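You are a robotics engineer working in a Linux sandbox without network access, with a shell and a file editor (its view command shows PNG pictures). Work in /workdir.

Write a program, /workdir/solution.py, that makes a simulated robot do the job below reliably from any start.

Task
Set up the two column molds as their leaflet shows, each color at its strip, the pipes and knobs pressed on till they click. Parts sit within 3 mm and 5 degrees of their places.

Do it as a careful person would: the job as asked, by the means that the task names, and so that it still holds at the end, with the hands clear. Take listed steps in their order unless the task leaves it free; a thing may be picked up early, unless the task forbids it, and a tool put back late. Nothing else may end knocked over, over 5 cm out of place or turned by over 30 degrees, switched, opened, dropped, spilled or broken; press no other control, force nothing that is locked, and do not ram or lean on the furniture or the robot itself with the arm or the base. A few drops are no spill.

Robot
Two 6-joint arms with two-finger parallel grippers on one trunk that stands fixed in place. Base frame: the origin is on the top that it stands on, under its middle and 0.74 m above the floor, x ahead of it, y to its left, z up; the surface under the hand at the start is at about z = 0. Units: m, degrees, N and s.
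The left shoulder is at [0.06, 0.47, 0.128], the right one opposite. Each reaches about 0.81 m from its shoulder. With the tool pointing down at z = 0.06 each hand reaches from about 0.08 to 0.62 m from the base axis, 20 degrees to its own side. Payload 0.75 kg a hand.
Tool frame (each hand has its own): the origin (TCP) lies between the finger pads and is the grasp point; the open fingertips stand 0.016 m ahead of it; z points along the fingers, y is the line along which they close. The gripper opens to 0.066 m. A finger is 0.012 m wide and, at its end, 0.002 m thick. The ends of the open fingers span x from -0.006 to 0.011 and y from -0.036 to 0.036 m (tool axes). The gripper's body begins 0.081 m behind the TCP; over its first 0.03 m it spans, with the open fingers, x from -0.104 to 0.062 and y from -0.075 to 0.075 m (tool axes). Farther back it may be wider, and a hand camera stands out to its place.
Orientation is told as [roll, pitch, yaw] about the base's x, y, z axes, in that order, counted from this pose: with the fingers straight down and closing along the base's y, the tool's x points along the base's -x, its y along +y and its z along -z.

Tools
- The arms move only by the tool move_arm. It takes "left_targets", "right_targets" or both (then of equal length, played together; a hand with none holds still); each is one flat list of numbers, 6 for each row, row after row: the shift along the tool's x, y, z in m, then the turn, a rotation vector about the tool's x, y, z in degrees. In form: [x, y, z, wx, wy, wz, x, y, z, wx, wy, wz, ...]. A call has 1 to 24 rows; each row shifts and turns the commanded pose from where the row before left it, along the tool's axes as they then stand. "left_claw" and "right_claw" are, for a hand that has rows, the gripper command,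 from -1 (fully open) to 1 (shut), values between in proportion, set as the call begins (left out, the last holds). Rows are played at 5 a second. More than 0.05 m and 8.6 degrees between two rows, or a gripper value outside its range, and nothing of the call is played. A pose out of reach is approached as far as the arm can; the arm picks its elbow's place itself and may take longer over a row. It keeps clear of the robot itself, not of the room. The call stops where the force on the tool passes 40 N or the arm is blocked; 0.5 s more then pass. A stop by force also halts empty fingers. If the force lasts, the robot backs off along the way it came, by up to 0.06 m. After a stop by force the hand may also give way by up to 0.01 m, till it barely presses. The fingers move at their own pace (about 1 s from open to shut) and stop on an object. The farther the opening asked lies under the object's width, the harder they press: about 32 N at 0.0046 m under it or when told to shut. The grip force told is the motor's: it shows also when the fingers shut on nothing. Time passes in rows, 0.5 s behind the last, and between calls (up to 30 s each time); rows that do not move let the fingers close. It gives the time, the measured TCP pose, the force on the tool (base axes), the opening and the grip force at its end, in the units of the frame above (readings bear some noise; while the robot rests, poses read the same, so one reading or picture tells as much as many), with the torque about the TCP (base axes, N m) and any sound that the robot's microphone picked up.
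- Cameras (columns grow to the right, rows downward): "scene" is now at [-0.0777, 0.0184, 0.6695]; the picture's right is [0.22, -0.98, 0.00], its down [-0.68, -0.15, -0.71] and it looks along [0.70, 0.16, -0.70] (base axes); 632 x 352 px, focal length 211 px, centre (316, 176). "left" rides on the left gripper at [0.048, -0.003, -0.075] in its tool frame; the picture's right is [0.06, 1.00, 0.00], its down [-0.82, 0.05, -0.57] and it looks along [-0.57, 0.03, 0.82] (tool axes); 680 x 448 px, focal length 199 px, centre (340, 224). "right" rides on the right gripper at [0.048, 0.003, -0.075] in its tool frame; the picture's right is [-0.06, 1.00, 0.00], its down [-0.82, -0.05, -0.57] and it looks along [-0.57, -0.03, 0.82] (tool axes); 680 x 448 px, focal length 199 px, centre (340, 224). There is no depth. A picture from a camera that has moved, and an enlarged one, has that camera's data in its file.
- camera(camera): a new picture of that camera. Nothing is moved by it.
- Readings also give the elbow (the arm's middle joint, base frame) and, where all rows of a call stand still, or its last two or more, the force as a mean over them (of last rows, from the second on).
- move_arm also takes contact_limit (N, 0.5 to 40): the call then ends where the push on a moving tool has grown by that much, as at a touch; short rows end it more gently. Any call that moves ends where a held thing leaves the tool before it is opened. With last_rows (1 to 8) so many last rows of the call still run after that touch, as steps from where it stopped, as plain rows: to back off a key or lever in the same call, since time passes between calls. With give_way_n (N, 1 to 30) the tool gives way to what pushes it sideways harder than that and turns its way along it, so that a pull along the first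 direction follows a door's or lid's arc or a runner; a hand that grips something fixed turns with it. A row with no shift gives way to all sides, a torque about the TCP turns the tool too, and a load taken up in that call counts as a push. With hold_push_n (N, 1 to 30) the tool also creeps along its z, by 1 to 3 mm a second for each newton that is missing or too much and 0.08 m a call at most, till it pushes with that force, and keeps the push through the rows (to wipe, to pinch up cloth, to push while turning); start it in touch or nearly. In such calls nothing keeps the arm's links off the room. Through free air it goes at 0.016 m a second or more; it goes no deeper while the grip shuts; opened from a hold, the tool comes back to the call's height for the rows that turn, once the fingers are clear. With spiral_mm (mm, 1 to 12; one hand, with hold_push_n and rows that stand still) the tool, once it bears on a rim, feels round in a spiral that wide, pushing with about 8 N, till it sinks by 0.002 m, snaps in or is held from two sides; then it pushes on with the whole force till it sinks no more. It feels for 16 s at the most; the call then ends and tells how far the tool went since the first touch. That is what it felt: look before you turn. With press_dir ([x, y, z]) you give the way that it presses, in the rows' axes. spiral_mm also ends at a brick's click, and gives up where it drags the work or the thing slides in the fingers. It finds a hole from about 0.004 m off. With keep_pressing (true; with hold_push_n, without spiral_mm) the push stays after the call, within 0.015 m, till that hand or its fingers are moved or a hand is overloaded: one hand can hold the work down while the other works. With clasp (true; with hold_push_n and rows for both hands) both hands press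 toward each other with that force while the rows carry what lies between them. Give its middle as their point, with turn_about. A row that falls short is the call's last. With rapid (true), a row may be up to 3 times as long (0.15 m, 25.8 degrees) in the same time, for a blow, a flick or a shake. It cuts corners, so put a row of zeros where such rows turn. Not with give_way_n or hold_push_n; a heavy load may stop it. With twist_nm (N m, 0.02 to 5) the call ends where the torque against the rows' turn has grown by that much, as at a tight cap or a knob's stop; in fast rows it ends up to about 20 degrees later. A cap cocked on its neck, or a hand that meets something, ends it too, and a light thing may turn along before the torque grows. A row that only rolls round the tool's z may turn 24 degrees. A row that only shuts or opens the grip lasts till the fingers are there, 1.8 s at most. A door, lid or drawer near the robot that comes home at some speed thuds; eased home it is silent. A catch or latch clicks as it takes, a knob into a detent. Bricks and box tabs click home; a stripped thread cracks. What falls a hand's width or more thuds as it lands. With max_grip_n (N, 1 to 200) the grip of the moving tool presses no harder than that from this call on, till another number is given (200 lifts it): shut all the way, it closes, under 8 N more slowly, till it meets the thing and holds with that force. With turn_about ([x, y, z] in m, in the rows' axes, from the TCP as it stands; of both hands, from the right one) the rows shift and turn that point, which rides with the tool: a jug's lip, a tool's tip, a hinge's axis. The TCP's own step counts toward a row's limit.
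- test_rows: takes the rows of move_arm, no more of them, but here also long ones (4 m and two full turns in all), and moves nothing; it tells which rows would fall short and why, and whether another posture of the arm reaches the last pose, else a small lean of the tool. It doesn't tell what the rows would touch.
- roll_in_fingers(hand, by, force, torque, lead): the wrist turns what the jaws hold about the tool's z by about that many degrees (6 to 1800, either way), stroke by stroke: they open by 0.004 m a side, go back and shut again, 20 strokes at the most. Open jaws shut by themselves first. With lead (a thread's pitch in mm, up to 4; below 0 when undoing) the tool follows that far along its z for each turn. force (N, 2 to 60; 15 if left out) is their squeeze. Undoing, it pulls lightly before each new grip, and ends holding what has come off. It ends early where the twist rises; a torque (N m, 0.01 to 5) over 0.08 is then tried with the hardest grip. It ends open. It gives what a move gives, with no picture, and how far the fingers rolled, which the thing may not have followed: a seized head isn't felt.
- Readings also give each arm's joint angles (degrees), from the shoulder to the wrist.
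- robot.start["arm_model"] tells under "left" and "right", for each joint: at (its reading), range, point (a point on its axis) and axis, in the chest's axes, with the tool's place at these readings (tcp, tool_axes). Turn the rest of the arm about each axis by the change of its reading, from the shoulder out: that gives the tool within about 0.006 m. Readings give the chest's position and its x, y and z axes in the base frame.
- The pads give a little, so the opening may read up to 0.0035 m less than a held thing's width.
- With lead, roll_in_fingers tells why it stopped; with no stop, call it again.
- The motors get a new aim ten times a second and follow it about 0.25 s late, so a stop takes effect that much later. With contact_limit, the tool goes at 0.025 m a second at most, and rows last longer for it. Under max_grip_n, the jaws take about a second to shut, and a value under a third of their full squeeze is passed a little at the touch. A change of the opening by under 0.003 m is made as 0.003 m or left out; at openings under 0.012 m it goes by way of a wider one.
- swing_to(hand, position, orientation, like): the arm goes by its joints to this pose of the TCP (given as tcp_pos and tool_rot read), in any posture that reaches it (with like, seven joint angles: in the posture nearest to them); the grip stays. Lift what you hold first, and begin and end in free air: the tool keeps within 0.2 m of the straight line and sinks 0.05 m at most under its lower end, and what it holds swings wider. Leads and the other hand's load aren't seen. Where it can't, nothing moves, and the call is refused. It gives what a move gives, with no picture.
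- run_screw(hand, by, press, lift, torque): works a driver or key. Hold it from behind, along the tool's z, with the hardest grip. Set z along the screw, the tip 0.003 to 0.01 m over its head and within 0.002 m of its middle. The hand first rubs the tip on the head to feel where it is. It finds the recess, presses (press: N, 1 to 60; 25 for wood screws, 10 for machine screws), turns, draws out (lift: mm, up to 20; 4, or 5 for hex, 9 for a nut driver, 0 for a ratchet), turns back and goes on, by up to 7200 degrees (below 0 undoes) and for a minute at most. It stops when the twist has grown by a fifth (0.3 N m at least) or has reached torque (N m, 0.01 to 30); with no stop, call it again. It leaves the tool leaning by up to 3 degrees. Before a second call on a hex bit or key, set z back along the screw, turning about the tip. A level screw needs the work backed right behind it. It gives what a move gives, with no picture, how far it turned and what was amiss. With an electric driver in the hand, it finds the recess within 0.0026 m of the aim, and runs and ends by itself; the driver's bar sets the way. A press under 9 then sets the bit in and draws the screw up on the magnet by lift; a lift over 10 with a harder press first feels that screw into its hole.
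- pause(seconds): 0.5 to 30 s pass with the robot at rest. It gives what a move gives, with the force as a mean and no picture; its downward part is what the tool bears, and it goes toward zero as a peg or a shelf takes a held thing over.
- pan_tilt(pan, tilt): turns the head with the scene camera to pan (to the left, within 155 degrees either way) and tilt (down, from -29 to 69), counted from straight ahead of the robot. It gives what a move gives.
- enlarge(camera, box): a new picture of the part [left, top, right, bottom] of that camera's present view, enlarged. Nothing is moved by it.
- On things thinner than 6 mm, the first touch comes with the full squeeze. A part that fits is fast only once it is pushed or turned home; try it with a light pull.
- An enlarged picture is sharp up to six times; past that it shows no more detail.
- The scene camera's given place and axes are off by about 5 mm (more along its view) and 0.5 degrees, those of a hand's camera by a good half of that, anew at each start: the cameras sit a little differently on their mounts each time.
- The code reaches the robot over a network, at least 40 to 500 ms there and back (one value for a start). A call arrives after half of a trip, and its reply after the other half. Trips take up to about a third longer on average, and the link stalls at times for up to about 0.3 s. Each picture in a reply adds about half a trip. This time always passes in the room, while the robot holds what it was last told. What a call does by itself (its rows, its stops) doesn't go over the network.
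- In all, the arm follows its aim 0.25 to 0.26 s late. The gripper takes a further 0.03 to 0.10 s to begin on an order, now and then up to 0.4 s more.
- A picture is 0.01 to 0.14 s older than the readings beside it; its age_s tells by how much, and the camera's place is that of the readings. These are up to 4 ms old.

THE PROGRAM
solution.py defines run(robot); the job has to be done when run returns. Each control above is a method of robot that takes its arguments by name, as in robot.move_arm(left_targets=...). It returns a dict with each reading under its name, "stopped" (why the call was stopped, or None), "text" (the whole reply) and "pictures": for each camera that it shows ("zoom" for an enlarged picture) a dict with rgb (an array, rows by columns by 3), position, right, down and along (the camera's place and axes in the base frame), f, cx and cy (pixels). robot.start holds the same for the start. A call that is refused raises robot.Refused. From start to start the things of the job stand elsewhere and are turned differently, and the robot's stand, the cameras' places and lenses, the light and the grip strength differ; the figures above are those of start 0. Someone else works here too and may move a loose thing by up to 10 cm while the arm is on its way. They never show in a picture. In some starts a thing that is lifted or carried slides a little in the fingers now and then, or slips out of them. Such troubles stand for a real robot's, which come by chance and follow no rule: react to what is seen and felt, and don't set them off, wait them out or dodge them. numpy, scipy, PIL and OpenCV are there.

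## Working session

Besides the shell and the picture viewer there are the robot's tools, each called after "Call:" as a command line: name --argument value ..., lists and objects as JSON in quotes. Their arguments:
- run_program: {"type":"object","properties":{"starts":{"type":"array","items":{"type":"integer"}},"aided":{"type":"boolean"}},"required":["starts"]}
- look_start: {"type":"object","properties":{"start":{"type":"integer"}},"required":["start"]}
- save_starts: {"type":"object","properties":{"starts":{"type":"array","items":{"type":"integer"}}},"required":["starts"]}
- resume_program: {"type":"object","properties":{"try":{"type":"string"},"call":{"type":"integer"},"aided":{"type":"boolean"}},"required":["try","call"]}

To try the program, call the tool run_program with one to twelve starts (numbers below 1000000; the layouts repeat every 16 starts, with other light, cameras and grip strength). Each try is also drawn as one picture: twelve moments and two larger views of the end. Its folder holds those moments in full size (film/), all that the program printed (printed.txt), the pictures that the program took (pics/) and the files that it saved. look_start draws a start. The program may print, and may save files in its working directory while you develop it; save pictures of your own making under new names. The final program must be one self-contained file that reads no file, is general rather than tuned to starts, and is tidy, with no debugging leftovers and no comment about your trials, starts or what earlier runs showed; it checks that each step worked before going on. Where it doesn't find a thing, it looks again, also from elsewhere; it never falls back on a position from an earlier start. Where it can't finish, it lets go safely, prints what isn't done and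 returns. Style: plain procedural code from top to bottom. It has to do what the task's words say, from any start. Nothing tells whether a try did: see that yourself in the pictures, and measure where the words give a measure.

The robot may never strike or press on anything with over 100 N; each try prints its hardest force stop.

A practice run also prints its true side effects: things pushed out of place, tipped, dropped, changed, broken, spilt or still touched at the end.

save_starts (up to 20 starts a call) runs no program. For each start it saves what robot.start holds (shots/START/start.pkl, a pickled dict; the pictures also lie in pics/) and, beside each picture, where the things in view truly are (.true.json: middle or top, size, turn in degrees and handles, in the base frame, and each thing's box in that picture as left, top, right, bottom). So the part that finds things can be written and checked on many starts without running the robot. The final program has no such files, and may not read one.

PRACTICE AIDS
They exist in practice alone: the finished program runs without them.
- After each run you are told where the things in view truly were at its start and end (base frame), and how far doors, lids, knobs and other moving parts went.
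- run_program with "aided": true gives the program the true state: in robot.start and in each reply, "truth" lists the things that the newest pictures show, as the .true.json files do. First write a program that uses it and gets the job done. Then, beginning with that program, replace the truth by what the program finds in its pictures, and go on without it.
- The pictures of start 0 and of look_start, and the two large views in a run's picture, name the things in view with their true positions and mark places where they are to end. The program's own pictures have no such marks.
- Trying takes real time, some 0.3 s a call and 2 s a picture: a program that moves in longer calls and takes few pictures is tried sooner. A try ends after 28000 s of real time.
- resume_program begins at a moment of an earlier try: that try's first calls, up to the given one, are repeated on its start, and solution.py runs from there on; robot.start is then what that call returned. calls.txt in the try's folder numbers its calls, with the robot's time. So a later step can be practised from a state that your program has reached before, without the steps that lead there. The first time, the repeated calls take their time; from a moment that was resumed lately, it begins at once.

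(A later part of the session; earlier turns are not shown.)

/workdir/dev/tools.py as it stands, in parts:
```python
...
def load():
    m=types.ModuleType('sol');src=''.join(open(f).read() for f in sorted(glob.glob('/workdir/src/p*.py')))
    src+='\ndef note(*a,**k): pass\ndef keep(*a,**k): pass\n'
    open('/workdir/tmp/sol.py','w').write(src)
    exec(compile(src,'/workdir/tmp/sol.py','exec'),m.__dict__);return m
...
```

```bash
cd /workdir; cat src/p6*.py
```

```text
# ---------------------------------------------------------------- looking with the head


def take_view(camera, T, points=None, spare=0.01):
    """A picture from a camera at the pose T, enlarged to the points and spare room around them."""
    if points is None:
        return new_view(world.robot.camera(camera=camera)["pictures"][camera], T)
    whole = world.cameras[camera]
    whole.T = T
    pixels, distance = np.clip(project(whole, points), 0, whole.size), length(points - T[:3, 3]).min()
    low, high = pixels.min(0), pixels.max(0)
    share = max(((high - low + 2 * spare * whole.f / distance) / whole.size).max(), 0.00035 * whole.f / distance, 1 / 6)
    size = whole.size * min(share, 1)
    corner = np.clip((low + high - size) / 2, 0, whole.size - size)
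    box = [int(round(x)) for x in (*corner, *(corner + size))]
    return new_view(world.robot.enlarge(camera=camera, box=box)["pictures"]["zoom"], T)


def points_of(*bodies):
    return np.vstack([carry(body.T, surface(body.kind)) for body in bodies])


def turn_head(pan, tilt):
    world.robot.pan_tilt(pan=pan, tilt=tilt)
    world.head_as_read = camera_pose(world.robot.camera(camera="scene")["pictures"]["scene"])


def head_view(points=None, spare=0.01):
    return take_view("scene", world.head_as_read @ world.head_error, points, spare)


def search(body, overview, look=head_view):
    """Finds a body: tries where it was, where it was to go and the places that have its colour. Tells whether it was found.

    A body that is not found keeps its last pose, since it may be hidden there.
    """
    known, best = known_bodies(body), Record(evidence=0, merit=0, T=body.T)
    least = 0.4 if body.T is None else 0.5
    expected = [T for T in (body.T, nominal_pose(body.kind, body.seat) if body.delivered else None) if T is not None]
    untried = expected + guesses(overview, body.kind, body.colour, known)[:9]
    while untried and best.merit < 0.68:
        sights = np.array([colour_centre(body, T) for T in untried]) - overview.T[:3, 3]
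        near = length(np.cross(unit(sights), sights[0])) < 0.02
        rivals, untried = list(compress(untried, near)), list(compress(untried, ~near))
        view = look(points_of(*(new_body(body.kind, T) for T in rivals)), 0.02)
        for T in rivals:
            body.T, swing = T, 180 * DEG if body.kind == "screen" else 12 * DEG
            merit = fit_on_table(view, body, known, 0.012, swing, 0.004 if body is world.stand else 0.0005)
            merit -= 0.15 * sum(is_like(body.T, wrong) for wrong in body.refuted)
            usual = body.kind == "pipe" or body.fell or lean(body.T) < 10 * DEG
            evidence = (merit - least) * body.shown / view.f * (1 if usual else 0.4)
            note("search", body.kind, body.colour, middle_of(body), lean(body.T) / DEG, merit, body.support, evidence * 1000)  #D
            possible = any(is_like(body.T, T) for T in expected) or distance_to(points_of(body), known).min() > -0.004
            if evidence > best.evidence and possible:
                best = Record(evidence=evidence, merit=merit * (1 if lean(body.T) < 10 * DEG or body.kind == "pipe" else 0.7), T=body.T)
                keep("search", view, [body], known)  #D
    body.T = best.T
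    if best.evidence:
        body.colouring = colour_score(overview, body.kind, body.colour, body.T) * (look is head_view)
    return best.evidence > 0


def refute(part):
    """Forgets a part's pose, and has later searches doubt it."""
    part.T, part.refuted = None, part.refuted + [part.T]


def is_like(T, other):
    return length(T[:3, 3] - other[:3, 3]) < 0.01 and T[:3, 2] @ other[:3, 2] > 0.95


def find_stand(overview):
    """Finds the stand, takes it as the measure of the head camera's error, and reads the colours of its strips."""
    stand = world.stand
    if not search(stand, overview):
        return False
    view = head_view(points_of(stand), 0.02)
    freedom = loose(view, 0.5 * DEG, 0.005)
    view.T, stand.T = level(stand.T) @ inverse(stand.T) @ view.T, level(stand.T)
    fit([view], [stand], [freedom, loose(stand, [1e-5, 1e-5, 0.1], [0.02, 0.02, 1e-5])])
    world.head_error = inverse(world.head_as_read) @ view.T
    strips = carry(stand.T, colour_marks("stand", None)[1][1]).reshape(2, -1, 3)
    side = np.argmax(sample(view, colour_maps(view)["pink"] - colour_maps(view)["blue"], strips).mean(1)) * 2 - 1
    world.seats = {"pink": side * SEAT_OFFSET, "blue": -side * SEAT_OFFSET}
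    note("stand", stand.T[:3, 3], stand.support, twist_between(pose(), world.head_error), world.seats)  #D
    return True


def follow_stand(overview):
    """Checks that the stand is where it was; if not, finds it and shifts what is built on it. Tells whether it was seen."""
    stand, before = world.stand, world.stand.T
    built = [(part, inverse(before) @ part.T) for part in world.parts if part.placed]
    view = head_view(points_of(stand), 0.02)
    fit([view], [stand], [loose(stand, [1e-5, 1e-5, 0.02], [0.003, 0.003, 1e-5])], known_bodies(stand))
    note("follow", twist_between(before, stand.T), stand.support)  #D
    seen = stand.support > 0.7
    if not seen:
        stand.T = before
        for part, _ in built:
            part.T = None
        seen = search(stand, overview)
    shift = length(points_of(stand) - carry(before, surface("stand"))).max()
    stand.T = level(stand.T) if shift > 0.002 else before
    for part, T in built:
        part.T = stand.T @ T
    if shift > 0.005:
        for arm in world.arms.values():
            arm.sightings = []
    return seen


def level(T):
    """The nearest pose flat on the table."""
    return pose(T[:3, 3] * [1, 1, 0], spin(2, np.arctan2(T[1, 0], T[0, 0])))


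def sits_in_place(part):
    miss = part.T[:3, 3] - nominal_pose(part.kind, part.seat)[:3, 3]
    return part.support > 0.65 and part.shown > 15 and length(miss) < 0.003 and lean(part.T) < 4 * DEG


def look_in_place(part):
    """Takes a part that left the fingers over its place as placed if the head sees it sit there."""
    before, part.T, part.placed = part.T, nominal_pose(part.kind, part.seat), True
    view = head_view(points_of(part))
    fit([view], [part], [loose(part, 0.005, [0.001, 0.001, 0.0003])], known_bodies(part))
    note("in place?", part.kind, part.support, part.shown, (part.T - nominal_pose(part.kind, part.seat))[:3, 3] * 1000)  #D
    keep("place", view, [part], known_bodies(part))  #D
    if not sits_in_place(part):
        part.T, part.placed = before, False


def loose_parts():
    return [part for part in world.parts if not part.placed and not any(arm.held is part for arm in world.arms.values())]


def survey(needed=()):
    """With the arms aside, brings the places of the stand and the loose parts up to date.

    Looks again with the head turned otherwise, and then with the hands, until one of the needed parts is found.
    """
    for arm in world.arms.values():
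        park(arm)
    area, stand_seen = box_corners([0.03, -0.3, 0], [0.66, 0.58, 0]), False
    for direction in HEAD_DIRECTIONS:
        if direction != world.head_direction:
            world.head_direction = direction
            turn_head(*direction)
        whole, overview = head_view(), head_view(area)
        if world.stand.T is None:
            map_surroundings(whole, [])
            if not find_stand(overview):
                continue
            whole.T = overview.T = world.head_as_read @ world.head_error
        elif not follow_stand(overview):
            continue
        stand_seen = True
        for part in loose_parts():
            if part.delivered and not SEATS[part.kind].clicks:
                look_in_place(part)
        for part in loose_parts():
            if part.T is not None and colour_score(overview, part.kind, part.colour, part.T) < part.colouring - 0.15:
                note("lost", part.kind, part.colour, colour_score(overview, part.kind, part.colour, part.T), part.colouring)  #D
                search(part, overview)
        for part in loose_parts():
            if part.T is None:
                search(part, overview)
        map_surroundings(whole, known_bodies())
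        keep("overview", overview, known_bodies())  #D
        if not needed or any(part.T is not None for part in needed):
            return
    if not stand_seen:
        raise Trouble("the stand can't be seen")
    search_by_hand(needed)


def is_parked(arm):
    return np.abs(arm.q - PARKED).max() < 5 * DEG


def park(arm):
    if not is_parked(arm):
        travel(arm, PARKED)


# ---------------------------------------------------------------- looking with a hand


def hand_view(arm, points=None, spare=0.01):
    view = take_view(arm.side, tool_pose(arm) @ arm.lens, points, spare)
    view.riders = [(new_body("fingers", None, opening=arm.opening), inverse(arm.lens))]
    if arm.held is not None:
        view.riders.append((arm.held, inverse(arm.lens) @ arm.in_hand))
    return view


def measure_lens(arm, picture):
    """Finds the hand camera's true place from the outline of the fingers in its picture."""
    fingers = new_body("fingers", pose(UP), opening=arm.opening)
    view = new_view(picture, fingers.T @ arm.lens)
    light = np.exp(view.tones[..., :1] - np.percentile(view.tones[..., 0], 80))
    view.tones = (np.clip(light, 0.33, 0.6) * [4, 0, 0]).astype(np.float32)
    freedom = loose(view, 0.1 * DEG, 0.004)
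    view.T = shifted(view.T, -view.T[:3, :2] @ best_shift(view, [fingers], 20)[0] * 0.1 / view.f)
    fit([view], [fingers], [freedom])
    note("lens", arm.side, twist_between(freedom.start, view.T) * 1000, fingers.support)  #D
    if fingers.support > 0.6:
        arm.lens, arm.lens_doubt = inverse(fingers.T) @ view.T, 0.0007
    arm.lens_guess = arm.lens


def calibrate(arm):
    """Fits the joints' offsets, the arm's mounting and its camera's place to the sightings of the stand.

    A sighting that is at odds with the others is dropped.
    """
    q, seen, weights = (np.array(column) for column in zip(*arm.sightings))
    spread = np.r_[np.full(6, 2.5 * DEG), np.full(3, 0.3 * DEG), 0.01, 0.01, 0.004, np.full(3, 0.3 * DEG), np.full(3, arm.lens_doubt)]

    def model(x):
        x = x * spread
        return x[:6], nudged(pose(arm.shoulder), x[6:12]) @ pose(-arm.shoulder), nudged(arm.lens_guess, x[12:])

    def misses(x):
        offsets, mounting, lens = model(x)
        T = mounting @ chain(arm, q + offsets)[0] @ lens
        turns = Rotation.from_matrix(seen[:, :3, :3] @ np.swapaxes(T[:, :3, :3], 1, 2)).as_rotvec()
        scaled = (weights @ np.c_[turns, seen[:, :3, 3] - T[:, :3, 3]][..., None]).ravel()
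        return np.r_[scaled / (1 + (scaled / 3) ** 2) ** 0.25, x]

    result = least_squares(misses, np.zeros(18), method="lm")
    discord = length(result.fun[:-18].reshape(-1, 6))
    if len(q) > 3 and discord.max() > 4:
        note("dropped", discord)  #D
        arm.sightings.pop(discord.argmax())
        return calibrate(arm)
    arm.offsets, arm.mounting, arm.lens = model(result.x)
    arm.correction = arm.mounting
    note("calibrated", arm.side, len(q), result.x[:9] * spread[:9] / DEG, result.x[9:12] * spread[9:12] * 1000, result.x[12:15] * spread[12:15] / DEG, result.x[15:] * spread[15:] * 1000, np.sqrt(np.mean(result.fun**2)))  #D


def sight_stand(arm, view, turn=0.4 * DEG, shift=0.002, parts=()):
    """Finds a hand camera's true pose from the stand, and on the way refits the given (part, turn, shift).

    Tells whether the stand was made out.
    """
    stand, start = world.stand, view.T
    bodies = [stand] + [part for part, _, _ in parts]
    others = [body for body in known_bodies() if not any(body is own for own in bodies)]
    free = [loose(view, turn, shift)] + [loose(*entry) for entry in parts]
    turn_view_onto(view, bodies, turn, shift, others)
    information = fit([view], bodies, free, others, sigmas=(6, 4, 2.5, 1.5, 1, 1) if turn > DEG else (3, 2, 1.5, 1, 1))
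    note("sight", twist_between(start, view.T)[:3] / DEG, twist_between(start, view.T)[3:] * 1000, [(b.kind, b.shown, b.support) for b in bodies])  #D
    keep("sight", view, bodies, others)  #D
    if stand.support < 0.5 or sum(body.shown * body.support for body in bodies) < 30 or stand.shown < 15:
        for entry in free:
            entry.thing.T = entry.start
        return False
    information[:6, :6] -= 0.99 * free[0].weight
    doubt = np.linalg.inv(information)[:6, :6] + np.diag(np.r_[np.full(3, 0.15 * DEG), np.full(3, 0.0007)] ** 2)
    view.sighting = (arm.q, view.T, np.linalg.cholesky(np.linalg.inv(doubt)).T)
    arm.correction = view.T @ inverse(tool_pose(arm) @ arm.lens) @ arm.correction
    return True


def lookouts(arm, points, near, far, room):
    """Many joint angles from which the hand's camera sees the points past the fingers, from near to far away."""
    q = world.random.uniform(JOINT_LOW + 5 * DEG, JOINT_HIGH - 5 * DEG, (150000, 6))
    T = arm.mounting @ chain(arm, q + arm.offsets)[0] @ arm.lens
    seen = (points - T[:, None, :3, 3]) @ T[:, :3, :3]
    across, down = np.moveaxis(seen[..., :2] / np.maximum(seen[..., 2:], 1e-3), 2, 0)
    sight = points.mean(0) - T[:, :3, 3]
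    good = np.all((np.abs(across) < 1.1) & (down > -0.95) & (down < -0.15), 1) & (unit(sight)[:, 2] < -0.65)
    q = q[good & (length(sight) > near) & (length(sight) < far) & (np.abs(q[:, 3]) < 70 * DEG)][:400]
    return q[clearance(arm, q, arm.opening, known_bodies(), load=load_of(arm)) > room] if len(q) else q


def learn_arm(arm):
    """Calibrates an arm by looking at the stand from several sides, unless that has been done."""
    if len(arm.sightings) >= 6:
        return
    corners = carry(world.stand.T, box_corners([-0.04, -0.09, STAND_HEIGHT], [0.04, 0.09, STAND_HEIGHT])[::2])
    choices, visited = lookouts(arm, corners, 0.17, 0.33, 0.05), []
    cups = [(part, 1e-4, [0.0004, 0.0004, 0.0001]) for part in world.parts if part.placed and part.kind == "cup"]
    while len(arm.sightings) < 6:
        if len(visited) == 12 or not len(choices):
            arm.sightings = []
            raise Trouble("the hand's camera can't make out the stand")
        if visited:
            q = choices[length((choices[:, None] - visited) * [3, 1.5, 1.5, 1, 1, 0.6]).min(1).argmax()]
        else:
            q = choices[length((choices - np.median(choices, 0)) * [1, 1, 1, 2, 1, 1]).argmin()]
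        visited.append(q)
        travel(arm, q)
        rough = len(arm.sightings) >= 3 or sight_stand(arm, hand_view(arm), 4 * DEG, 0.01, cups)
        view = hand_view(arm, corners, 0.02)
        if rough and sight_stand(arm, view, 0.95 * DEG, 0.005, cups) and world.stand.support > 0.8:
            arm.sightings.append(view.sighting)
            calibrate(arm)


def search_by_hand(needed):
    """Looks for one of the needed parts with the hands' cameras, over one patch of the table after the other."""
    for ahead, aside in product((0.11, -0.14), (0, 0.24, -0.24)):
        patch = world.stand.T[:3, 3] + [ahead, aside, 0]
        arm = world.arms["left" if patch[1] > 0 else "right"]
        learn_arm(arm)
        choices = lookouts(arm, patch[None], 0.22, 0.35, 0.04)
        if len(choices):
            travel(arm, choices[np.argmax(unit(tool_pose(arm, choices)[:, :3, 3] - patch)[:, 2])])
            overview = hand_view(arm)
            found = any(search(part, overview, partial(hand_view, arm)) for part in needed)
            park(arm)
            if found:
                return
    raise Trouble("it can't be found")
```

```bash
cd /workdir; cat dev/t33.py; cat dev/tail.py; cat dev/t32.py; ls runs | tail -30
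```

```text
import glob,re,sys,collections,numpy as np
R=collections.defaultdict(list);V=lambda t:[np.array(x.split(),float) for x in re.findall(r'\[(.*?)\]',t)]
for f in sorted(glob.glob('/workdir/runs/0[123][0189]_*/log.txt')):
    if int(f[14:17])<18 or f[14:17]=='021':continue
    L=open(f).read().split('\n')
    for i,l in enumerate(L):
        m=re.match(r'(\d+) entry (\w+)',l)
        if not m: continue
        h=V(L[i-1]);e=V(l);sup=max(map(float,re.search(r'\((.*?)\)',L[i-1])[1].split()))
        g=V(L[i+1])[1] if 'glide' in L[i+1] else np.zeros(3)
        low=next((V(x) for x in L[i:i+20] if 'lowered' in x),[np.zeros(3)]*2)
        R[m[2]].append((f[14:-8].replace('start','')+':'+m[1],np.linalg.norm(h[0]),np.linalg.norm(h[1]),sup,np.linalg.norm(e[1][:2]),e[1][2],e[2][2],g[2],low[0][2],np.linalg.norm(low[0][:2]),low[1][2]))
names='swing shift sup lateral depth Fz glidez lowz lowxy lowF'.split()
for k,v in R.items():
    A=np.array([x[1:] for x in v]);print(k,len(v))
    for j,n in enumerate(names):
        sg=-1 if n in('sup','glidez') else 1;o=np.argsort(-sg*A[:,j])
        print('  %-8s med %.1f p90 %.1f '%(n,np.median(A[:,j]),sg*np.percentile(sg*A[:,j],90)),' '.join('%.2g(%s)'%(A[i,j],v[i][0]) for i in o[:3]))


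# ======== development only
import pickle as _pk, os as _os, time as _time, traceback as _tb, copy as _copy
_D = Record(n=0, calls=0, t0=_time.time(), clock=0, log=open('log.txt', 'a') if __name__ != 'sol' else None)
def _fmt(a):
    if isinstance(a, (float, np.floating)): return '%.2f' % a if abs(a) >= 0.7 or a == 0 else '%.3f' % a
    if isinstance(a, np.ndarray): return '[' + ' '.join(('%.1f' if np.abs(a).max() > 0.9 else '%.2f' if np.abs(a).max() > 0.6 else '%.3f') % x for x in a.ravel()) + ']'
    if isinstance(a, (list, tuple)): return '(' + ' '.join(map(_fmt, a)) + ')'
    return str(a)
def note(*a):
    _D.log.write('%d ' % _D.calls + ' '.join(map(_fmt, a)) + '\n'); _D.log.flush()
def heard(reply):
    _D.clock = reply.get('clock')
    if reply['stopped']: note('STOPPED', reply['stopped'])
    for l in reply['text'].split('\n'):
        if any(w in l.lower() for w in ('click', 'thud', 'sound', 'heard', 'crack')): note('HEARD', l[:200])
def trace(arm, before, aimed, aim, touching, stopped):
    import json, sys
    with open('drive.jsonl', 'a') as f:
        f.write(json.dumps(dict(call=_D.calls, by=sys._getframe(2).f_code.co_name, side=arm.side, touching=bool(touching), stopped=bool(stopped), opening=arm.opening,
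            held=arm.held and arm.held.kind, force=list(arm.force), clock=_D.clock,
            **{k: [round(float(x), 3) for x in v / DEG] for k, v in dict(before=before, aimed=aimed, aim=aim, q=arm.q, sag=arm.sag, play=arm.play).items()})) + '\n')
def keep(tag, v, bodies, others=()):
    _os.makedirs('v', exist_ok=True)
    B = lambda b: {k: x for k, x in vars(b).items() if k != 'views'}
    d = dict(tag=tag, jpg=cv2.imencode('.png', v.rgb)[1], T=v.T, f=v.f, centre=v.centre, riders=[(B(b), T) for b, T in v.riders], bodies=[B(b) for b in bodies],
             others=[B(b) for b in others], parts=[B(b) for b in world.parts], stand=B(world.stand), truth=getattr(_D, 'truth', None),
             arms={k: dict(q=a.q, lens=a.lens, in_hand=getattr(a, 'in_hand', None), tool=tool_pose(a)) for k, a in world.arms.items()})
    _pk.dump(d, open('v/%04d_%s.pkl' % (_D.calls, tag), 'wb'))
class _Robot:
    def __init__(s, r): s.r = r; s.start = r.start; s.Refused = r.Refused
    def __getattr__(s, k):
        f = getattr(s.r, k)
        def g(*a, **kw):
            _D.calls += 1; r = f(*a, **kw)
            if r.get('truth'): _D.truth = r['truth']
            return r
        return g
def checkpoint(*a):
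    note('==== STEP', a, 'clock', _D.clock, 'real', int(_time.time() - _D.t0))
    d = {k: v for k, v in vars(world).items() if k != 'robot'}
    d['cameras'] = {k: Record(f=v.f, centre=v.centre, size=v.size) for k, v in d['cameras'].items()}
    _pk.dump((d, _D.calls, a), open('cp_%s_%s.pkl' % a, 'wb'))
_run = run
def run(robot):
    global begin, STEPS
    robot = _Robot(robot)
    if RESUME:
        d, _D.calls, a = _pk.load(open(RESUME, 'rb'))
        if 'experiment' in globals():
            vars(world).update(d, robot=robot)
            try: experiment(robot)
            except Exception as e: note('EXC', _tb.format_exc()[-900:]); print('EXC', repr(e))
            return
        STEPS = STEPS[STEPS.index(a):]
        def begin(robot): vars(world).update(d, robot=robot)
    STEPS = STEPS[:NSTEPS]
    try: _run(robot)
    except Exception as e:
        note('EXC', _tb.format_exc()[-900:]); print('EXC', repr(e))
    note('END clock', _D.clock, 'real', int(_time.time() - _D.t0))
import glob,re,sys,collections
kind=sys.argv[1];rows=collections.defaultdict(list)
for f in sorted(glob.glob('/workdir/runs/0[123][0189]_*/log.txt')):
    if int(f[14:17])<18 or f[14:17]=='021':continue
    cur=None
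    for l in open(f):
        m=re.match(r'\d+ plan (\w+) (\w+) (\w+) (\S+) (\S+) (\w+)',l)
        if m: cur=dict(kind=m[1],col=m[2],arm=m[3],tilt=float(m[4]),miss=0,run=f[14:-8]) if m[6]=='True' and m[1]==kind else None
        if cur and 'no entry' in l: cur['miss']+=1
        if cur and re.match(r'\d+ entry',l): rows[(cur['arm'],round(cur['tilt']))].append((cur['miss'],cur['run']));cur=None
for k in sorted(rows): print(k,len(rows[k]),'missed',sum(m>0 for m,_ in rows[k]),[(m,r.replace('start','')) for m,r in rows[k] if m])
028_start31
028_start4
029_start16
029_start18
029_start19
029_start24
029_start25
029_start28
029_start29
029_start30
030_start16
030_start18
030_start19
030_start24
030_start25
030_start28
030_start29
030_start30
031_start100
031_start101
031_start102
031_start103
031_start104
031_start105
031_start106
031_start107
031_start96
031_start97
031_start98
031_start99
```

```bash
cd /workdir; sed -i "s/        if not m: continue/        if not m or 'in hand' not in L[i-1]: continue/" dev/t33.py; python3 dev/t33.py; cat src/p2*.py
```

```text
cup 118
  swing    med 0.2 p90 4.7  15(020_11:59) 11(019_6:117) 11(019_0:61)
  shift    med 0.2 p90 1.4  10(020_11:172) 3.3(019_6:117) 2.8(020_11:59)
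  sup      med 1.0 p90 1.0  0.69(020_11:172) 0.87(020_11:59) 0.9(020_11:74)
  lateral  med 0.8 p90 1.5  6.6(020_11:172) 3.7(019_6:117) 3.2(020_5:57)
  depth    med -4.0 p90 -3.1  -2.5(019_6:117) -2.5(029_30:200) -2.6(020_11:114)
  Fz       med 1.7 p90 3.9  11(020_11:172) 7.4(019_6:140) 7.1(020_5:57)
  glidez   med 0.0 p90 -0.0  0(019_0:61) 0(019_0:90) 0(019_2:58)
  lowz     med 0.9 p90 2.0  5.3(019_2:58) 4.6(020_5:103) 3.8(019_0:61)
  lowxy    med 0.5 p90 1.3  5.9(020_11:172) 2.7(020_13:105) 1.9(020_14:107)
  lowF     med 4.8 p90 8.3  12(019_2:58) 11(019_8:52) 11(030_28:113)
pipe 101
  swing    med 0.3 p90 0.7  3.7(019_0:216) 2.5(031_104:161) 1.7(020_10:244)
  shift    med 0.4 p90 1.0  3.8(019_0:216) 3.2(031_99:187) 1.9(031_104:161)
  sup      med 0.9 p90 0.8  0.54(031_104:191) 0.73(019_0:216) 0.74(020_10:244)
  lateral  med 1.1 p90 2.0  3.5(031_105:198) 3.2(031_102:161) 2.8(030_29:134)
  depth    med -5.2 p90 -3.5  -3(031_102:161) -3.1(019_0:216) -3.1(020_9:120)
  Fz       med 0.8 p90 3.1  9.6(019_0:216) 9.1(031_104:161) 5.1(029_18:163)
  glidez   med -0.1 p90 -1.5  -8.9(031_102:161) -8.6(031_104:161) -8.2(029_19:326)
  lowz     med 0.3 p90 1.2  6.8(031_104:161) 4.9(029_19:326) 4.9(031_97:152)
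  lowxy    med 1.1 p90 1.9  15(029_19:326) 8.9(031_104:161) 7.1(031_97:152)
  lowF     med 4.2 p90 7.3  22(031_104:161) 15(029_19:326) 9.5(031_97:152)
screen 92
  swing    med 0.3 p90 0.7  4.1(028_26:247) 3.2(028_22:313) 2.9(031_107:199)
  shift    med 0.8 p90 1.9  8.9(028_22:313) 8.7(030_28:398) 8.3(028_26:247)
  sup      med 1.0 p90 0.9  0.75(031_104:333) 0.79(030_28:398) 0.85(031_107:199)
  lateral  med 1.0 p90 2.8  10(028_22:313) 7.9(030_28:398) 6.8(028_26:247)
  depth    med -5.2 p90 -3.3  -2.5(028_26:247) -2.6(031_96:283) -2.7(029_18:299)
  Fz       med -0.2 p90 2.3  8.9(028_26:247) 3.7(031_104:333) 2.9(028_21:249)
  glidez   med -0.3 p90 -2.3  -3.7(031_99:262) -3.6(020_15:371) -3.5(030_18:212)
  lowz     med 1.3 p90 3.1  5.4(028_11:285) 5.1(031_107:199) 4.5(031_102:321)
  lowxy    med 1.4 p90 2.6  3.3(028_11:285) 3.2(031_104:376) 3.1(019_6:392)
  lowF     med 4.8 p90 12.0  17(031_102:321) 17(031_104:376) 15(031_97:259)
bar 41
  swing    med 0.2 p90 0.4  8.7(031_100:332) 4.5(031_99:332) 0.41(019_0:317)
  shift    med 0.1 p90 0.2  1.6(031_100:332) 1(031_103:335) 1(031_99:332)
  sup      med 1.0 p90 1.0  0.96(031_103:335) 0.99(031_102:379) 0.99(031_104:417)
  lateral  med 1.0 p90 2.1  3.2(031_100:332) 2.9(031_96:321) 2.6(030_24:307)
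  depth    med -5.8 p90 -3.5  -2.7(031_99:332) -3.1(019_6:458) -3.4(031_96:321)
  Fz       med 0.2 p90 1.9  3.2(031_99:332) 2.6(031_98:289) 1.9(028_11:350)
  glidez   med -0.4 p90 -1.5  -2.5(030_24:307) -2.1(019_3:313) -2(028_22:372)
  lowz     med 0.1 p90 2.3  5.5(019_0:317) 4.1(020_15:407) 2.5(031_103:335)
  lowxy    med 0.8 p90 1.4  2.3(031_102:379) 1.7(020_10:384) 1.6(030_30:389)
  lowF     med 5.6 p90 10.8  12(028_23:324) 11(020_15:407) 11(030_30:389)
knob 76
  swing    med 0.3 p90 0.8  6.3(030_16:408) 1.3(020_14:303) 1.3(031_96:353)
  shift    med 0.2 p90 0.7  2.4(030_16:408) 1.1(031_96:353) 0.79(020_14:303)
  sup      med 1.0 p90 1.0  0.92(020_14:303) 0.98(019_3:385) 0.98(020_15:488)
  lateral  med 0.9 p90 1.4  2.8(031_98:320) 2(020_10:433) 1.9(031_106:346)
  depth    med -5.5 p90 -3.7  -2.9(031_102:444) -3(019_6:521) -3(020_15:455)
  Fz       med 0.0 p90 1.9  2.8(020_12:346) 2.4(028_11:383) 2.4(031_99:414)
  glidez   med 0.0 p90 0.0  0(019_0:354) 0(019_0:388) 0(019_2:369)
  lowz     med 1.2 p90 1.7  3(020_14:303) 2.2(031_98:320) 2(031_102:409)
  lowxy    med 1.0 p90 2.0  3.6(031_98:320) 3.4(020_13:347) 3.4(031_106:346)
  lowF     med 3.5 p90 7.1  17(019_3:343) 9.4(019_6:490) 9.4(020_9:321)


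# ---------------------------------------------------------------- arm kinematics


def chain(arm, q):
    """Tool pose, points on the six joint axes and their directions, for joint angles as read."""
    q = np.asarray(q)
    turret = spin(2, arm.sign * q[..., 0])
    upper = turret @ spin(1, q[..., 1])
    fore = upper @ spin(1, q[..., 2] - np.pi / 2)
    rolled = fore @ spin(0, arm.sign * q[..., 3])
    flange = rolled @ spin(1, q[..., 4]) @ spin(0, arm.sign * q[..., 5])
    elbow = arm.shoulder + upper @ UPPER_ARM
    wrist = elbow + FOREARM * fore[..., 0]
    shoulder = np.broadcast_to(arm.shoulder, elbow.shape)
    points = [shoulder, shoulder, elbow, wrist, wrist, wrist]
    axes = [arm.sign * turret[..., 2], turret[..., 1], turret[..., 1],
            arm.sign * fore[..., 0], rolled[..., 1], arm.sign * flange[..., 0]]
    return pose(wrist + HAND_LENGTH * flange[..., 0], flange @ FLANGE_TO_TOOL), np.array(points), np.array(axes)


def tool_pose(arm, q=None):
    """Where the tool truly is, as far as the calibration knows."""
    return arm.correction @ chain(arm, (arm.q if q is None else q) + arm.offsets)[0]


def joints_for(arm, T):
    """Joint angles that truly bring the tool to the poses T; NaN where they are out of reach."""
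    T = inverse(arm.correction) @ T
    wrist = T[..., :3, 3] - HAND_LENGTH * T[..., :3, 2] - arm.shoulder
    heading, radius, height = np.arctan2(wrist[..., 1], wrist[..., 0]), length(wrist[..., :2]), wrist[..., 2]
    reach, upper = length(wrist), length(UPPER_ARM)
    rise = np.arctan2(height, radius) + np.arccos(np.clip((upper**2 + reach**2 - FOREARM**2) / (2 * upper * reach), -1, 1))
    slope = np.arctan2(height - upper * np.sin(rise), radius - upper * np.cos(rise))
    shoulder = np.arctan2(UPPER_ARM[2], UPPER_ARM[0]) - rise
    M = np.swapaxes(spin(2, heading) @ spin(1, -slope), -1, -2) @ T[..., :3, :3] @ FLANGE_TO_TOOL.T
    q = np.stack([arm.sign * heading, shoulder, np.pi / 2 - shoulder - slope,
                  arm.sign * np.arctan2(M[..., 1, 0], -M[..., 2, 0]), np.arccos(np.clip(M[..., 0, 0], -1, 1)),
                  arm.sign * np.arctan2(M[..., 0, 1], M[..., 0, 2])], -1) - arm.offsets
    reached = (reach < upper + FOREARM - 0.003) & np.all((q > JOINT_LOW - 2 * DEG) & (q < JOINT_HIGH + 2 * DEG), -1)
    return np.where(reached[..., None], q, np.nan)


def jacobian(arm, q, point):
    """Turn of the tool and shift of a point that rides with it, for a turn of each joint."""
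    _, points, axes = chain(arm, q)
    return np.c_[axes, np.cross(axes, point - points)].T


def read_joints(arm, reply):
    """The joint angles, refined with the finer readings of the tool's pose and the elbow."""
    q = np.delete(np.array(reply[arm.side + "_joint angles"], float), 2) * DEG
    turn = Rotation.from_euler("xyz", reply[arm.side + "_tool_rot"], degrees=True).as_matrix()
    T, points, _ = chain(arm, q)
    miss = twist_between(T, pose(reply[arm.side + "_tcp_pos"], turn @ TOOL_DOWN))
    at_elbow = jacobian(arm, q, points[2])[3:] * [1, 1, 0, 0, 0, 0]
    weights = np.r_[np.ones(9), np.full(6, 6.0)]
    A = np.vstack([np.eye(6), jacobian(arm, q, T[:3, 3]), at_elbow])
    b = np.r_[np.zeros(6), miss, reply[arm.side + "_elbow"] - points[2]]
    return q + np.linalg.lstsq(A * weights[:, None], b * weights, rcond=None)[0]


def new_arm(side, start):
    sign = -1 if side == "left" else 1
    arm = Record(side=side, sign=sign, shoulder=SHOULDER * [1, -sign, 1], offsets=np.zeros(6), mounting=pose(), correction=pose(),
                 sag=np.zeros(6), play=JOINT_PLAY, opening=start[side + "_grip_width"], held=None, sightings=[], lens_doubt=0.003)
    arm.q = read_joints(arm, start)
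    arm.aim = arm.q + 0.8 * lag_at(arm, arm.q)[0]
    arm.lens = inverse(tool_pose(arm)) @ camera_pose(start["pictures"][side])
    return arm


# ---------------------------------------------------------------- arm motion


def rows_along(arm, aims, pace):
    """Rows for move_arm that take the commanded joint angles through the given ones."""
    rows, last = [], arm.aim
    for aim in aims:
        count = 1
        while True:
            poses = chain(arm, np.linspace(last, aim, count + 1))[0]
            steps = inverse(poses[:-1]) @ poses[1:]
            turns = Rotation.from_matrix(steps[:, :3, :3]).as_rotvec(degrees=True)
            excess = max(length(steps[:, :3, 3]).max() / pace, length(turns).max() / min(8, 250 * pace))
            if excess <= 1:
                break
            count = int(count * excess) + 1
        rows += np.c_[steps[:, :3, 3], turns].tolist()
        last = aim
    return rows


def drive(arm, aims, pace=0.04, touching=False, **options):
    """Commands the joints through aims, at most pace metres a row. Tells whether that ran unstopped."""
    rows, before, stopped = rows_along(arm, aims, pace), arm.q, None
    while rows and not stopped:
        batch, rows = rows[:24], rows[24:]
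        reply = world.robot.move_arm(**{arm.side + "_targets": [x for row in batch for x in row]}, **options)
        stopped = reply["stopped"]
        heard(reply)  #D
        world.clicked = world.clicked or bool(re.search("heard:.*(snap|click)", reply["text"]))
    arm.q, arm.opening = read_joints(arm, reply), reply[arm.side + "_grip_width"]
    arm.force = np.array(reply[arm.side + "_ft_force"])  #D
    trace(arm, before, arm.aim, aims[-1], touching, stopped)  #D
    last_step = aims[-1] - [arm.aim, *aims][-2]
    arm.aim = arm.q + lag_at(arm, arm.q)[0] if stopped else aims[-1]
    if not stopped and not touching:
        learn_lag(arm, arm.q - before, last_step)
    if arm.held is not None and not holds(arm):
        arm.held.T, arm.held.fell, arm.held = None, True, None
        raise Trouble("it slipped out of the fingers")
    return not stopped


def holds(arm):
    return abs(arm.opening - arm.hold.width) < 0.0045


def lag_at(arm, q):
    """How far the joints trail their command at q: by the sag under the hand's weight, and by the play of their friction."""
    T, points, _ = chain(arm, q)
    lever = jacobian(arm, q, (points[3] + T[:3, 3]) / 2)[5]
    return arm.sag + SAG_PER_LEVER * lever, arm.play * [1, max(-lever[1], 0.15) / 0.4, 1, 1, 1, 1]


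def learn_lag(arm, moved, last_step):
    """Corrects sag and play by how far the joints trail their command after a move through free air."""
    sag, play = lag_at(arm, arm.q)
    excess = arm.aim - arm.q - sag
    way = np.where(np.abs(moved) > 0.1 * DEG, np.sign(moved), np.sign(excess) * (np.abs(excess) > play))
    way *= way * last_step >= [0, 1e-6, 0, 0, 0, 0]
    surprise = np.clip(excess - way * play, -DEG, DEG) * np.abs(way)
    arm.sag = arm.sag + surprise * np.where(np.abs(moved) > 3 * DEG, 0.2, 0.3)
    arm.play = np.clip(arm.play + 0.06 * way * surprise, 0.5 * JOINT_PLAY, 2 * JOINT_PLAY)


def aim_for(arm, q, last=None):
    """The command that brings the joints from last to q in spite of their sag and friction."""
    step, (sag, play) = q - (arm.q if last is None else last), lag_at(arm, q)
    return q + sag + play * np.where(np.abs(step) > 0.02 * DEG, np.sign(step), 0)


def set_grip(arm, opening, force=200):
    claw = float(np.clip(1 - 2 * opening / FULL_OPENING, -1, 1))
    drive(arm, [arm.aim], touching=True, max_grip_n=force, **{arm.side + "_claw": claw})
```

```bash
cd /workdir; awk '$1>=150 && $1<=245' runs/031_start104/log.txt | grep -v "steer\|calibrated\|  travel" | cut -c1-170 | head -120
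```

```text
150 gripped 0.049 [0.227 0.305 -0.111] [1.1 -0.4 0.0]
151   glide [-0.332 -0.425 -0.161] [1.3 -0.6 2.2]
152 in hand pipe [-0.019 0.056 -0.128] [-0.398 0.280 -0.330] (0.98 0.93) 181 0.049
153 ==== STEP (in pipepink) clock 206.20 real 224
154 sight [-0.184 0.242 0.389] [1.1 0.5 -0.9] ((stand 137 0.635) (pipe 94 0.70) (cup 92 0.78) (cup 28 0.86))
154 in hand pipe [-0.2 1.5 -1.2] [1.6 1.7 2.4] (0.90 0.90) 178 0.049
155   glide [-0.051 0.180 -0.230] [0.363 0.547 0.066]
156 sight [-0.106 0.181 0.178] [-0.22 0.13 -0.64] ((stand 147 0.80) (pipe 106 0.78) (cup 99 0.74) (cup 42 0.90))
156 in hand pipe [0.009 -0.215 0.058] [-0.200 -0.110 -0.292] (0.95 0.89) 180 0.049
161 in hand pipe [-0.1 -2.5 -0.4] [-1.1 0.5 -1.5] (0.84 0.89) 177 0.049
161 entry pipe 0 [0.9 -0.8 0.4] [-1.5 0.9 -3.3] [-2.9 0.0 9.1]
162   glide [0.62 -0.63 0.05] [2.7 1.6 -8.6]
164 lowered [-7.9 -4.2 6.8] [-9.4 4.3 22.3]
165   press 5 [-0.8 1.9 -0.9] [-7.7 -4.2 6.6] [-5.9 1.0 13.2] False
166   press 10 [-0.6 1.5 -1.0] [-7.4 -3.7 6.3] [-4.0 0.2 16.9] False
167   press 15 [-0.7 1.1 -1.3] [-7.5 -3.5 6.1] [-6.2 1.9 23.4] False
168   press 20 [-0.7 1.0 -1.5] [-7.7 -3.5 5.9] [-6.6 1.8 25.9] False
169   press 25 [-0.3 1.1 -2.2] [-10.4 -4.2 2.7] [-8.0 0.6 27.3] False
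170   press 30 [0.4 1.6 -3.4] [-16.1 -5.8 -7.5] [-9.4 -0.4 25.2] False
172 sight [-0.276 -0.134 0.084] [-0.4 1.0 -0.4] ((stand 139 0.683) (pipe 114 0.85) (cup 126 0.78) (cup 60 0.80))
172 in hand pipe [0.000 0.000 -0.000] [0.000 0.000 0.000] (0.447 0.458) 155 0.048
173   press 5 [0.4 1.7 -2.6] [-15.4 -5.8 -7.7] [-10.7 4.5 13.9] False
175 sight [-0.097 0.081 -0.014] [0.098 0.287 -0.160] ((stand 140 0.71) (pipe 120 0.87) (cup 124 0.73) (cup 61 0.75))
175 in hand pipe [-0.000 -0.000 -0.000] [0.000 -0.000 -0.000] (0.437 0.529) 157 0.048
176   press 5 [0.3 1.8 -2.5] [-15.2 -5.6 -7.5] [-12.6 3.3 12.3] False
178 sight [-0.066 -0.047 0.014] [-0.021 0.136 -0.071] ((stand 139 0.75) (pipe 124 0.81) (cup 124 0.677) (cup 62 0.73))
178 in hand pipe [-0.000 0.000 -0.000] [-0.000 -0.000 0.000] (0.418 0.472) 159 0.048
178 TROUBLE it doesn't click
179   glide [-0.315 -0.100 -0.299] [0.2 -0.6 2.4]
179 TROUBLE no clear way for the arm
180   glide [-0.089 -0.094 -0.222] [-0.2 0.4 2.3]
184 follow [-0.000 0.000 0.000 0.000 -0.000 0.000] 0.95
185 ==== STEP (in pipepink) clock 249.30 real 281
186 sight [-0.094 0.306 0.517] [0.3 0.4 -1.0] ((stand 126 0.80) (pipe 96 0.71) (cup 92 0.96) (cup 48 0.77))
186 in hand pipe [-0.000 0.000 0.000] [-0.000 -0.000 0.000] (0.456 0.500) 174 0.048
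187   glide [0.168 0.187 0.161] [0.69 0.44 -0.77]
188 sight [-0.356 -0.045 0.008] [-0.2 1.0 -0.7] ((stand 130 0.78) (pipe 107 0.73) (cup 99 0.89) (cup 56 0.73))
188 in hand pipe [-0.000 -0.000 -0.000] [-0.000 -0.000 0.000] (0.472 0.524) 185 0.048
191 in hand pipe [0.000 -0.000 -0.000] [0.000 0.000 -0.000] (0.535 0.523) 149 0.048
191 entry pipe 0 [-0.107 0.578 0.130] [0.1 0.4 -3.8] [-2.7 0.9 1.0]
192   glide [0.193 -0.290 -0.216] [0.072 0.205 0.135]
193 lowered [-1.8 -0.1 -1.0] [-1.0 1.3 3.4]
194   press 5 [0.11 0.69 -0.11] [-1.8 -0.2 -1.3] [-1.2 1.2 7.4] False
195   press 10 [-0.138 0.479 -0.346] [-2.9 -1.6 -2.4] [0.8 -0.7 13.2] False
196   press 15 [-0.0 0.8 -1.6] [-8.2 -5.4 -7.6] [-3.7 -2.5 14.1] False
198 sight [-0.052 0.018 -0.125] [0.547 -0.059 -0.322] ((stand 139 0.78) (pipe 87 0.82) (cup 124 0.77) (cup 89 0.685))
198 in hand pipe [0.002 -0.597 0.027] [-0.4 -0.1 -1.2] (0.563 0.536) 140 0.048
199   press 5 [0.4 0.5 -1.6] [-7.1 -4.8 -8.0] [-3.4 -1.4 8.2] False
201 sight [0.110 0.025 -0.073] [0.067 -0.444 0.061] ((stand 140 0.78) (pipe 87 0.78) (cup 124 0.71) (cup 89 0.78))
201 in hand pipe [0.000 -0.000 -0.000] [-0.000 -0.000 0.000] (0.531 0.468) 141 0.048
202   press 5 [0.3 0.6 -1.5] [-7.2 -5.0 -7.9] [-3.6 -0.3 9.7] False
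204 sight [-0.155 -0.003 0.008] [-0.086 0.458 -0.236] ((stand 139 0.83) (pipe 88 0.78) (cup 124 0.76) (cup 89 0.71))
204 in hand pipe [-0.000 0.000 -0.000] [0.000 -0.000 0.000] (0.524 0.489) 141 0.048
204 TROUBLE it doesn't click
205   glide [-0.296 -0.197 -0.168] [0.2 -0.1 1.5]
209 follow [-0.000 0.000 -0.000 0.000 -0.000 0.000] 0.94
211 in hand pipe [-0.000 0.000 -0.000] [0.000 0.000 0.000] (0.479 0.470) 185 0.048
212   glide [-0.372 0.242 -0.227] [-3.8 -5.0 -6.1]
213   glide [-0.075 0.238 -0.572] [-3.1 -1.3 -1.5]
216   glide [-0.196 -0.226 -0.432] [-0.3 1.2 3.2]
220 follow [-0.000 0.000 -0.000 0.000 -0.000 0.000] 0.95
220 lost pipe grey 0.90 inf
221 search pipe grey [0.479 0.304 0.024] 89.90 0.491 0.491 -1.46
221 search pipe grey [0.474 0.293 0.025] 90.02 0.81 0.81 51.40
221 search pipe grey [0.485 0.314 0.025] 90.00 0.433 0.433 -10.94
221 search pipe grey [0.468 0.285 0.050] 0.003 0.346 0.346 -24.43
221 plan pipe pink left 60.00 1.57 True
224 look pipe [0.291 -0.090 0.067] [-0.7 -0.1 1.1] 0.81 211
225   glide [0.018 0.315 -0.274] [-1.1 2.4 -0.0]
226 look pipe [-0.211 0.065 -0.014] [0.09 0.76 0.34] 0.86 168
229   glide [0.057 -0.423 0.109] [0.01 0.88 0.13]
230 look pipe [-0.198 0.062 -0.161] [0.37 -0.30 -0.70] 0.86 177
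232 gripped 0.049 [0.464 -0.012 -0.229] [0.4 -1.3 -0.2]
233   glide [-0.280 -0.266 -0.285] [0.5 -0.0 2.0]
234 in hand pipe [0.010 0.494 0.066] [-0.3 0.2 -1.4] (0.78 0.94) 180 0.048
234 TROUBLE no clear way for the arm
235   glide [-0.200 -0.149 -0.171] [0.4 1.0 1.2]
239 follow [-0.000 0.000 -0.000 0.000 -0.000 0.000] 0.95
239 TROUBLE no clear way for the arm
242 follow [-0.000 0.000 -0.000 0.000 -0.000 0.000] 0.94
244 in hand pipe [0.008 -0.045 0.053] [-0.100 -0.006 0.020] (0.99 0.94) 181 0.048
245   glide [0.026 -0.257 0.040] [-1.0 0.7 -0.9]
```

```bash
cd /workdir; awk '$1>=295 && $1<=395' runs/031_start104/log.txt | grep -v "steer\|calibrated\|  travel" | cut -c1-190 | head -90; ls runs/031_start104
```

```text
296   glide [0.319 -0.080 -0.083] [-0.9 1.6 -1.6]
297 look screen [0.0 -0.0 0.9] [-0.155 0.041 0.006] 0.86 81
299 gripped 0.006 [0.11 0.75 -0.31] [2.5 0.5 0.8]
300   glide [-0.393 0.106 0.022] [-0.8 -0.1 1.2]
301 in hand screen [0.075 0.182 0.222] [0.472 -0.446 -0.350] (0.95 0.84) 50 0.006
302 ==== STEP (in screenblue) clock 401.60 real 431
303 sight [-0.129 0.164 -0.079] [0.5 -0.3 1.9] ((stand 55 0.98) (pipe 0 0.00) (pipe 74 0.84) (cup 55 0.73) (cup 0 0.00))
303 in hand screen [0.086 -0.091 0.255] [0.3 -0.4 -1.0] (0.95 0.90) 48 0.006
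304   glide [-0.008 -0.053 0.018] [-1.6 -1.2 1.0]
305 sight [-0.074 0.065 0.060] [0.417 0.051 -0.237] ((stand 58 0.98) (pipe 8 0.500) (pipe 77 0.84) (cup 57 0.684) (cup 9 0.444))
305 in hand screen [-0.043 -0.049 -0.125] [0.5 0.1 -1.3] (0.95 0.88) 49 0.006
309 no entry screen 0 [4.9 -0.6 2.0] [-2.2 3.5 11.9]
310   glide [-0.435 -0.117 0.023] [0.4 -0.5 3.2]
311 sight [0.000 0.100 0.011] [0.61 0.44 0.53] ((stand 53 0.96) (pipe 8 0.375) (pipe 74 0.80) (cup 55 0.73) (cup 10 0.300))
311 in hand screen [0.069 -0.405 0.206] [-0.4 -0.9 -1.7] (0.89 0.653) 49 0.006
312   glide [0.143 0.185 0.002] [-0.553 0.284 -0.011]
313 sight [-0.039 0.008 0.058] [0.306 0.014 0.053] ((stand 56 0.98) (pipe 7 0.86) (pipe 74 0.86) (cup 55 0.75) (cup 7 0.571))
313 in hand screen [0.081 -0.166 0.248] [0.1 -0.4 -1.0] (0.93 0.72) 39 0.006
318 no entry screen 1 [4.6 -0.5 4.5] [-3.5 2.8 14.1]
319   glide [-0.347 0.084 0.164] [-0.4 -0.1 1.7]
320 sight [-0.018 0.044 0.064] [0.092 0.204 -0.419] ((stand 51 1.00) (pipe 7 0.71) (pipe 72 0.83) (cup 52 0.654) (cup 8 0.125))
320 in hand screen [-0.2 6.8 -0.7] [16.5 1.7 4.5] (0.81 0.84) 51 0.006
321   glide [0.190 0.207 0.337] [-0.5 0.6 -1.2]
322 sight [-0.015 0.030 -0.055] [-0.129 -0.078 0.405] ((stand 63 0.94) (pipe 12 0.667) (pipe 69 0.88) (cup 52 0.673) (cup 0 0.00))
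322 in hand screen [0.1 -4.6 0.3] [-6.5 -0.7 -11.1] (0.76 0.93) 43 0.006
333 in hand screen [0.09 -0.80 0.26] [-1.5 -0.3 -1.1] (0.75 0.604) 48 0.006
333 entry screen 2 [0.0 2.5 1.8] [-3.0 -1.8 -4.5] [-0.4 -0.4 3.7]
335   glide [0.313 -0.381 0.118] [4.3 4.1 -0.2]
345 lowered [0.1 1.9 -1.3] [-1.1 1.3 2.0]
348   glide [-0.281 -0.114 -0.326] [-1.2 -2.1 0.8]
349 sight [0.274 -0.052 -0.046] [0.2 -0.7 -1.2] ((stand 169 0.79) (pipe 93 0.505) (pipe 151 0.94) (cup 105 0.638) (cup 107 0.308))
349 rod blue [-0.543 0.099 0.000] 16 0.81
349 placed screen blue [-0.543 0.099 0.000] 0.000 0.81
349 ==== STEP (screen pink) clock 451.50 real 490
353 follow [-0.000 0.000 -0.000 0.000 -0.000 -0.000] 0.88
353 plan screen pink left 0.00 0.002 True
356 look screen [0.0 -0.0 -1.9] [0.76 0.45 -0.02] 0.92 103
357   glide [0.15 0.18 -0.68] [1.6 0.9 0.6]
358 look screen [0.064 0.003 0.218] [-0.016 0.047 0.499] 0.92 91
360   glide [0.187 0.022 -0.009] [1.2 1.8 0.6]
361 look screen [-0.126 0.004 -0.195] [-0.068 -0.046 0.333] 0.87 83
363 gripped 0.006 [-0.019 -0.451 -0.078] [-1.7 0.2 0.2]
364   glide [0.011 -0.015 -0.142] [2.6 -0.4 2.5]
365 in hand screen [0.316 0.229 0.005] [-0.1 -0.3 1.1] (0.98 0.88) 77 0.006
366 ==== STEP (in screenpink) clock 472.90 real 505
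367 sight [0.102 0.115 -0.160] [0.1 -0.7 1.7] ((stand 133 0.83) (pipe 76 0.434) (pipe 62 0.71) (cup 37 0.514) (cup 56 0.304))
367 in hand screen [0.011 -0.288 -0.000] [0.7 -0.3 -1.7] (0.90 0.73) 75 0.006
367 rod blue [-0.030 -0.533 0.000] 28 0.250
368   glide [0.071 0.160 0.086] [-1.7 1.3 -1.8]
369 sight [0.022 0.060 -0.013] [0.26 -0.33 0.87] ((stand 134 0.81) (pipe 76 0.368) (pipe 64 0.75) (cup 38 0.632) (cup 56 0.357))
369 in hand screen [-0.014 -0.236 -0.001] [0.4 0.0 -1.5] (0.97 0.92) 76 0.006
369 rod blue [1.8 -0.7 -0.0] 28 0.179
376 in hand screen [-0.154 -0.177 -0.011] [-0.225 0.161 -0.172] (0.88 0.78) 77 0.006
376 entry screen 0 [1.7 1.9 -0.5] [-1.1 0.6 -6.8] [-0.90 0.50 -0.30]
378   glide [-0.447 -0.175 0.171] [0.117 0.333 -0.129]
385 lowered [2.9 -1.3 4.3] [-3.7 2.3 17.2]
388   glide [-0.143 -0.178 -0.103] [0.1 -0.1 2.1]
389 sight [-0.272 -0.290 0.077] [-1.2 1.5 -3.2] ((stand 244 0.83) (pipe 100 0.290) (pipe 172 0.72) (cup 117 0.70) (cup 109 0.367))
389 rod pink [0.38 0.84 -0.00] 44 1.00
389 placed screen pink [0.38 0.84 -0.00] 0.000 1.00
389 ==== STEP (bar None) clock 499.40 real 533
393 follow [-0.000 0.000 -0.000 0.000 -0.000 -0.000] 0.86
393 plan bar None left 7.50 1.83 True
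calls.txt
cp_bar_None.pkl
cp_cup_blue.pkl
cp_cup_pink.pkl
cp_in_barNone.pkl
cp_in_cupblue.pkl
cp_in_cuppink.pkl
cp_in_pipeblue.pkl
cp_in_pipepink.pkl
cp_in_screenblue.pkl
cp_in_screenpink.pkl
cp_pipe_blue.pkl
cp_pipe_pink.pkl
cp_screen_blue.pkl
cp_screen_pink.pkl
drive.jsonl
film
film.png
log.txt
pics
printed.txt
solution.py
v
```

```bash
cd /workdir; python3 - <<'E'
import pickle,glob,sys
sys.path.insert(0,'dev')
f=sorted(glob.glob('runs/028_start22/v/*hand.pkl'))
print(len(f),f[-30:])
d=pickle.load(open([x for x in f if '0313' in x][0],'rb'))
for t in d['truth']: 
    if 'screen' in str(t.get('name','')) or 'pipe' in str(t.get('name','')): print(t)
E
ls dev
```

```text
44 ['runs/028_start22/v/0195_hand.pkl', 'runs/028_start22/v/0198_hand.pkl', 'runs/028_start22/v/0223_hand.pkl', 'runs/028_start22/v/0226_hand.pkl', 'runs/028_start22/v/0228_hand.pkl', 'runs/028_start22/v/0231_hand.pkl', 'runs/028_start22/v/0257_hand.pkl', 'runs/028_start22/v/0259_hand.pkl', 'runs/028_start22/v/0261_hand.pkl', 'runs/028_start22/v/0269_hand.pkl', 'runs/028_start22/v/0271_hand.pkl', 'runs/028_start22/v/0277_hand.pkl', 'runs/028_start22/v/0305_hand.pkl', 'runs/028_start22/v/0307_hand.pkl', 'runs/028_start22/v/0309_hand.pkl', 'runs/028_start22/v/0313_hand.pkl', 'runs/028_start22/v/0339_hand.pkl', 'runs/028_start22/v/0341_hand.pkl', 'runs/028_start22/v/0363_hand.pkl', 'runs/028_start22/v/0365_hand.pkl', 'runs/028_start22/v/0367_hand.pkl', 'runs/028_start22/v/0372_hand.pkl', 'runs/028_start22/v/0395_hand.pkl', 'runs/028_start22/v/0397_hand.pkl', 'runs/028_start22/v/0399_hand.pkl', 'runs/028_start22/v/0405_hand.pkl', 'runs/028_start22/v/0428_hand.pkl', 'runs/028_start22/v/0430_hand.pkl', 'runs/028_start22/v/0432_hand.pkl', 'runs/028_start22/v/0436_hand.pkl']
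{'name': 'pipe end cup', 'centre': [0.365, 0.145, 0.027], 'size': [0.056, 0.056, 0.024], 'yaw': 172.0, 'tilt': 5, 'foot_top_z': [0.011, 0.042]}
{'name': 'pink flower screen', 'centre': [0.37, 0.141, 0.184], 'size': [0.042, 0.042, 0.142], 'yaw': -124.0, 'tilt': 3, 'foot_top_z': [0.112, 0.256]}
{'name': 'pipe end cup', 'centre': [0.364, 0.053, 0.024], 'size': [0.056, 0.056, 0.024], 'yaw': -163.0, 'tilt': 0, 'foot_top_z': [0.012, 0.036]}
{'name': 'blue star screen', 'centre': [0.365, 0.052, 0.089], 'size': [0.042, 0.042, 0.142], 'yaw': 146.0, 'tilt': 0, 'foot_top_z': [0.018, 0.16]}
{'name': 'clear mold pipe', 'centre': [0.364, 0.053, 0.068], 'size': [0.05, 0.05, 0.1], 'yaw': 39.0, 'tilt': 180, 'foot_top_z': [0.018, 0.118]}
{'name': 'clear mold pipe', 'centre': [0.368, 0.142, 0.07], 'size': [0.05, 0.05, 0.1], 'yaw': 43.0, 'tilt': 5, 'foot_top_z': [0.018, 0.123]}
base0.py
build.sh
crop.py
ed.py
exp1.py
exp2.py
fault.py
fit0.py
kin0.py
lib0.py
lint.py
mont.py
plot.py
shape0.py
show.py
show2.py
sum.sh
t1.py
t10.py
t11.py
t12.py
t13.py
t2.py
t20.py
t21.py
t22.py
t23.py
t24.py
t25.py
t26.py
t27.py
t28.py
t29.py
t3.py
t30.py
t31.py
t32.py
t33.py
t4.py
t5.py
t6.py
t7.py
t8.py
t9.py
tail.py
tools.py
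why.py
x1.py
x2.py
x20.py
x21.py
```

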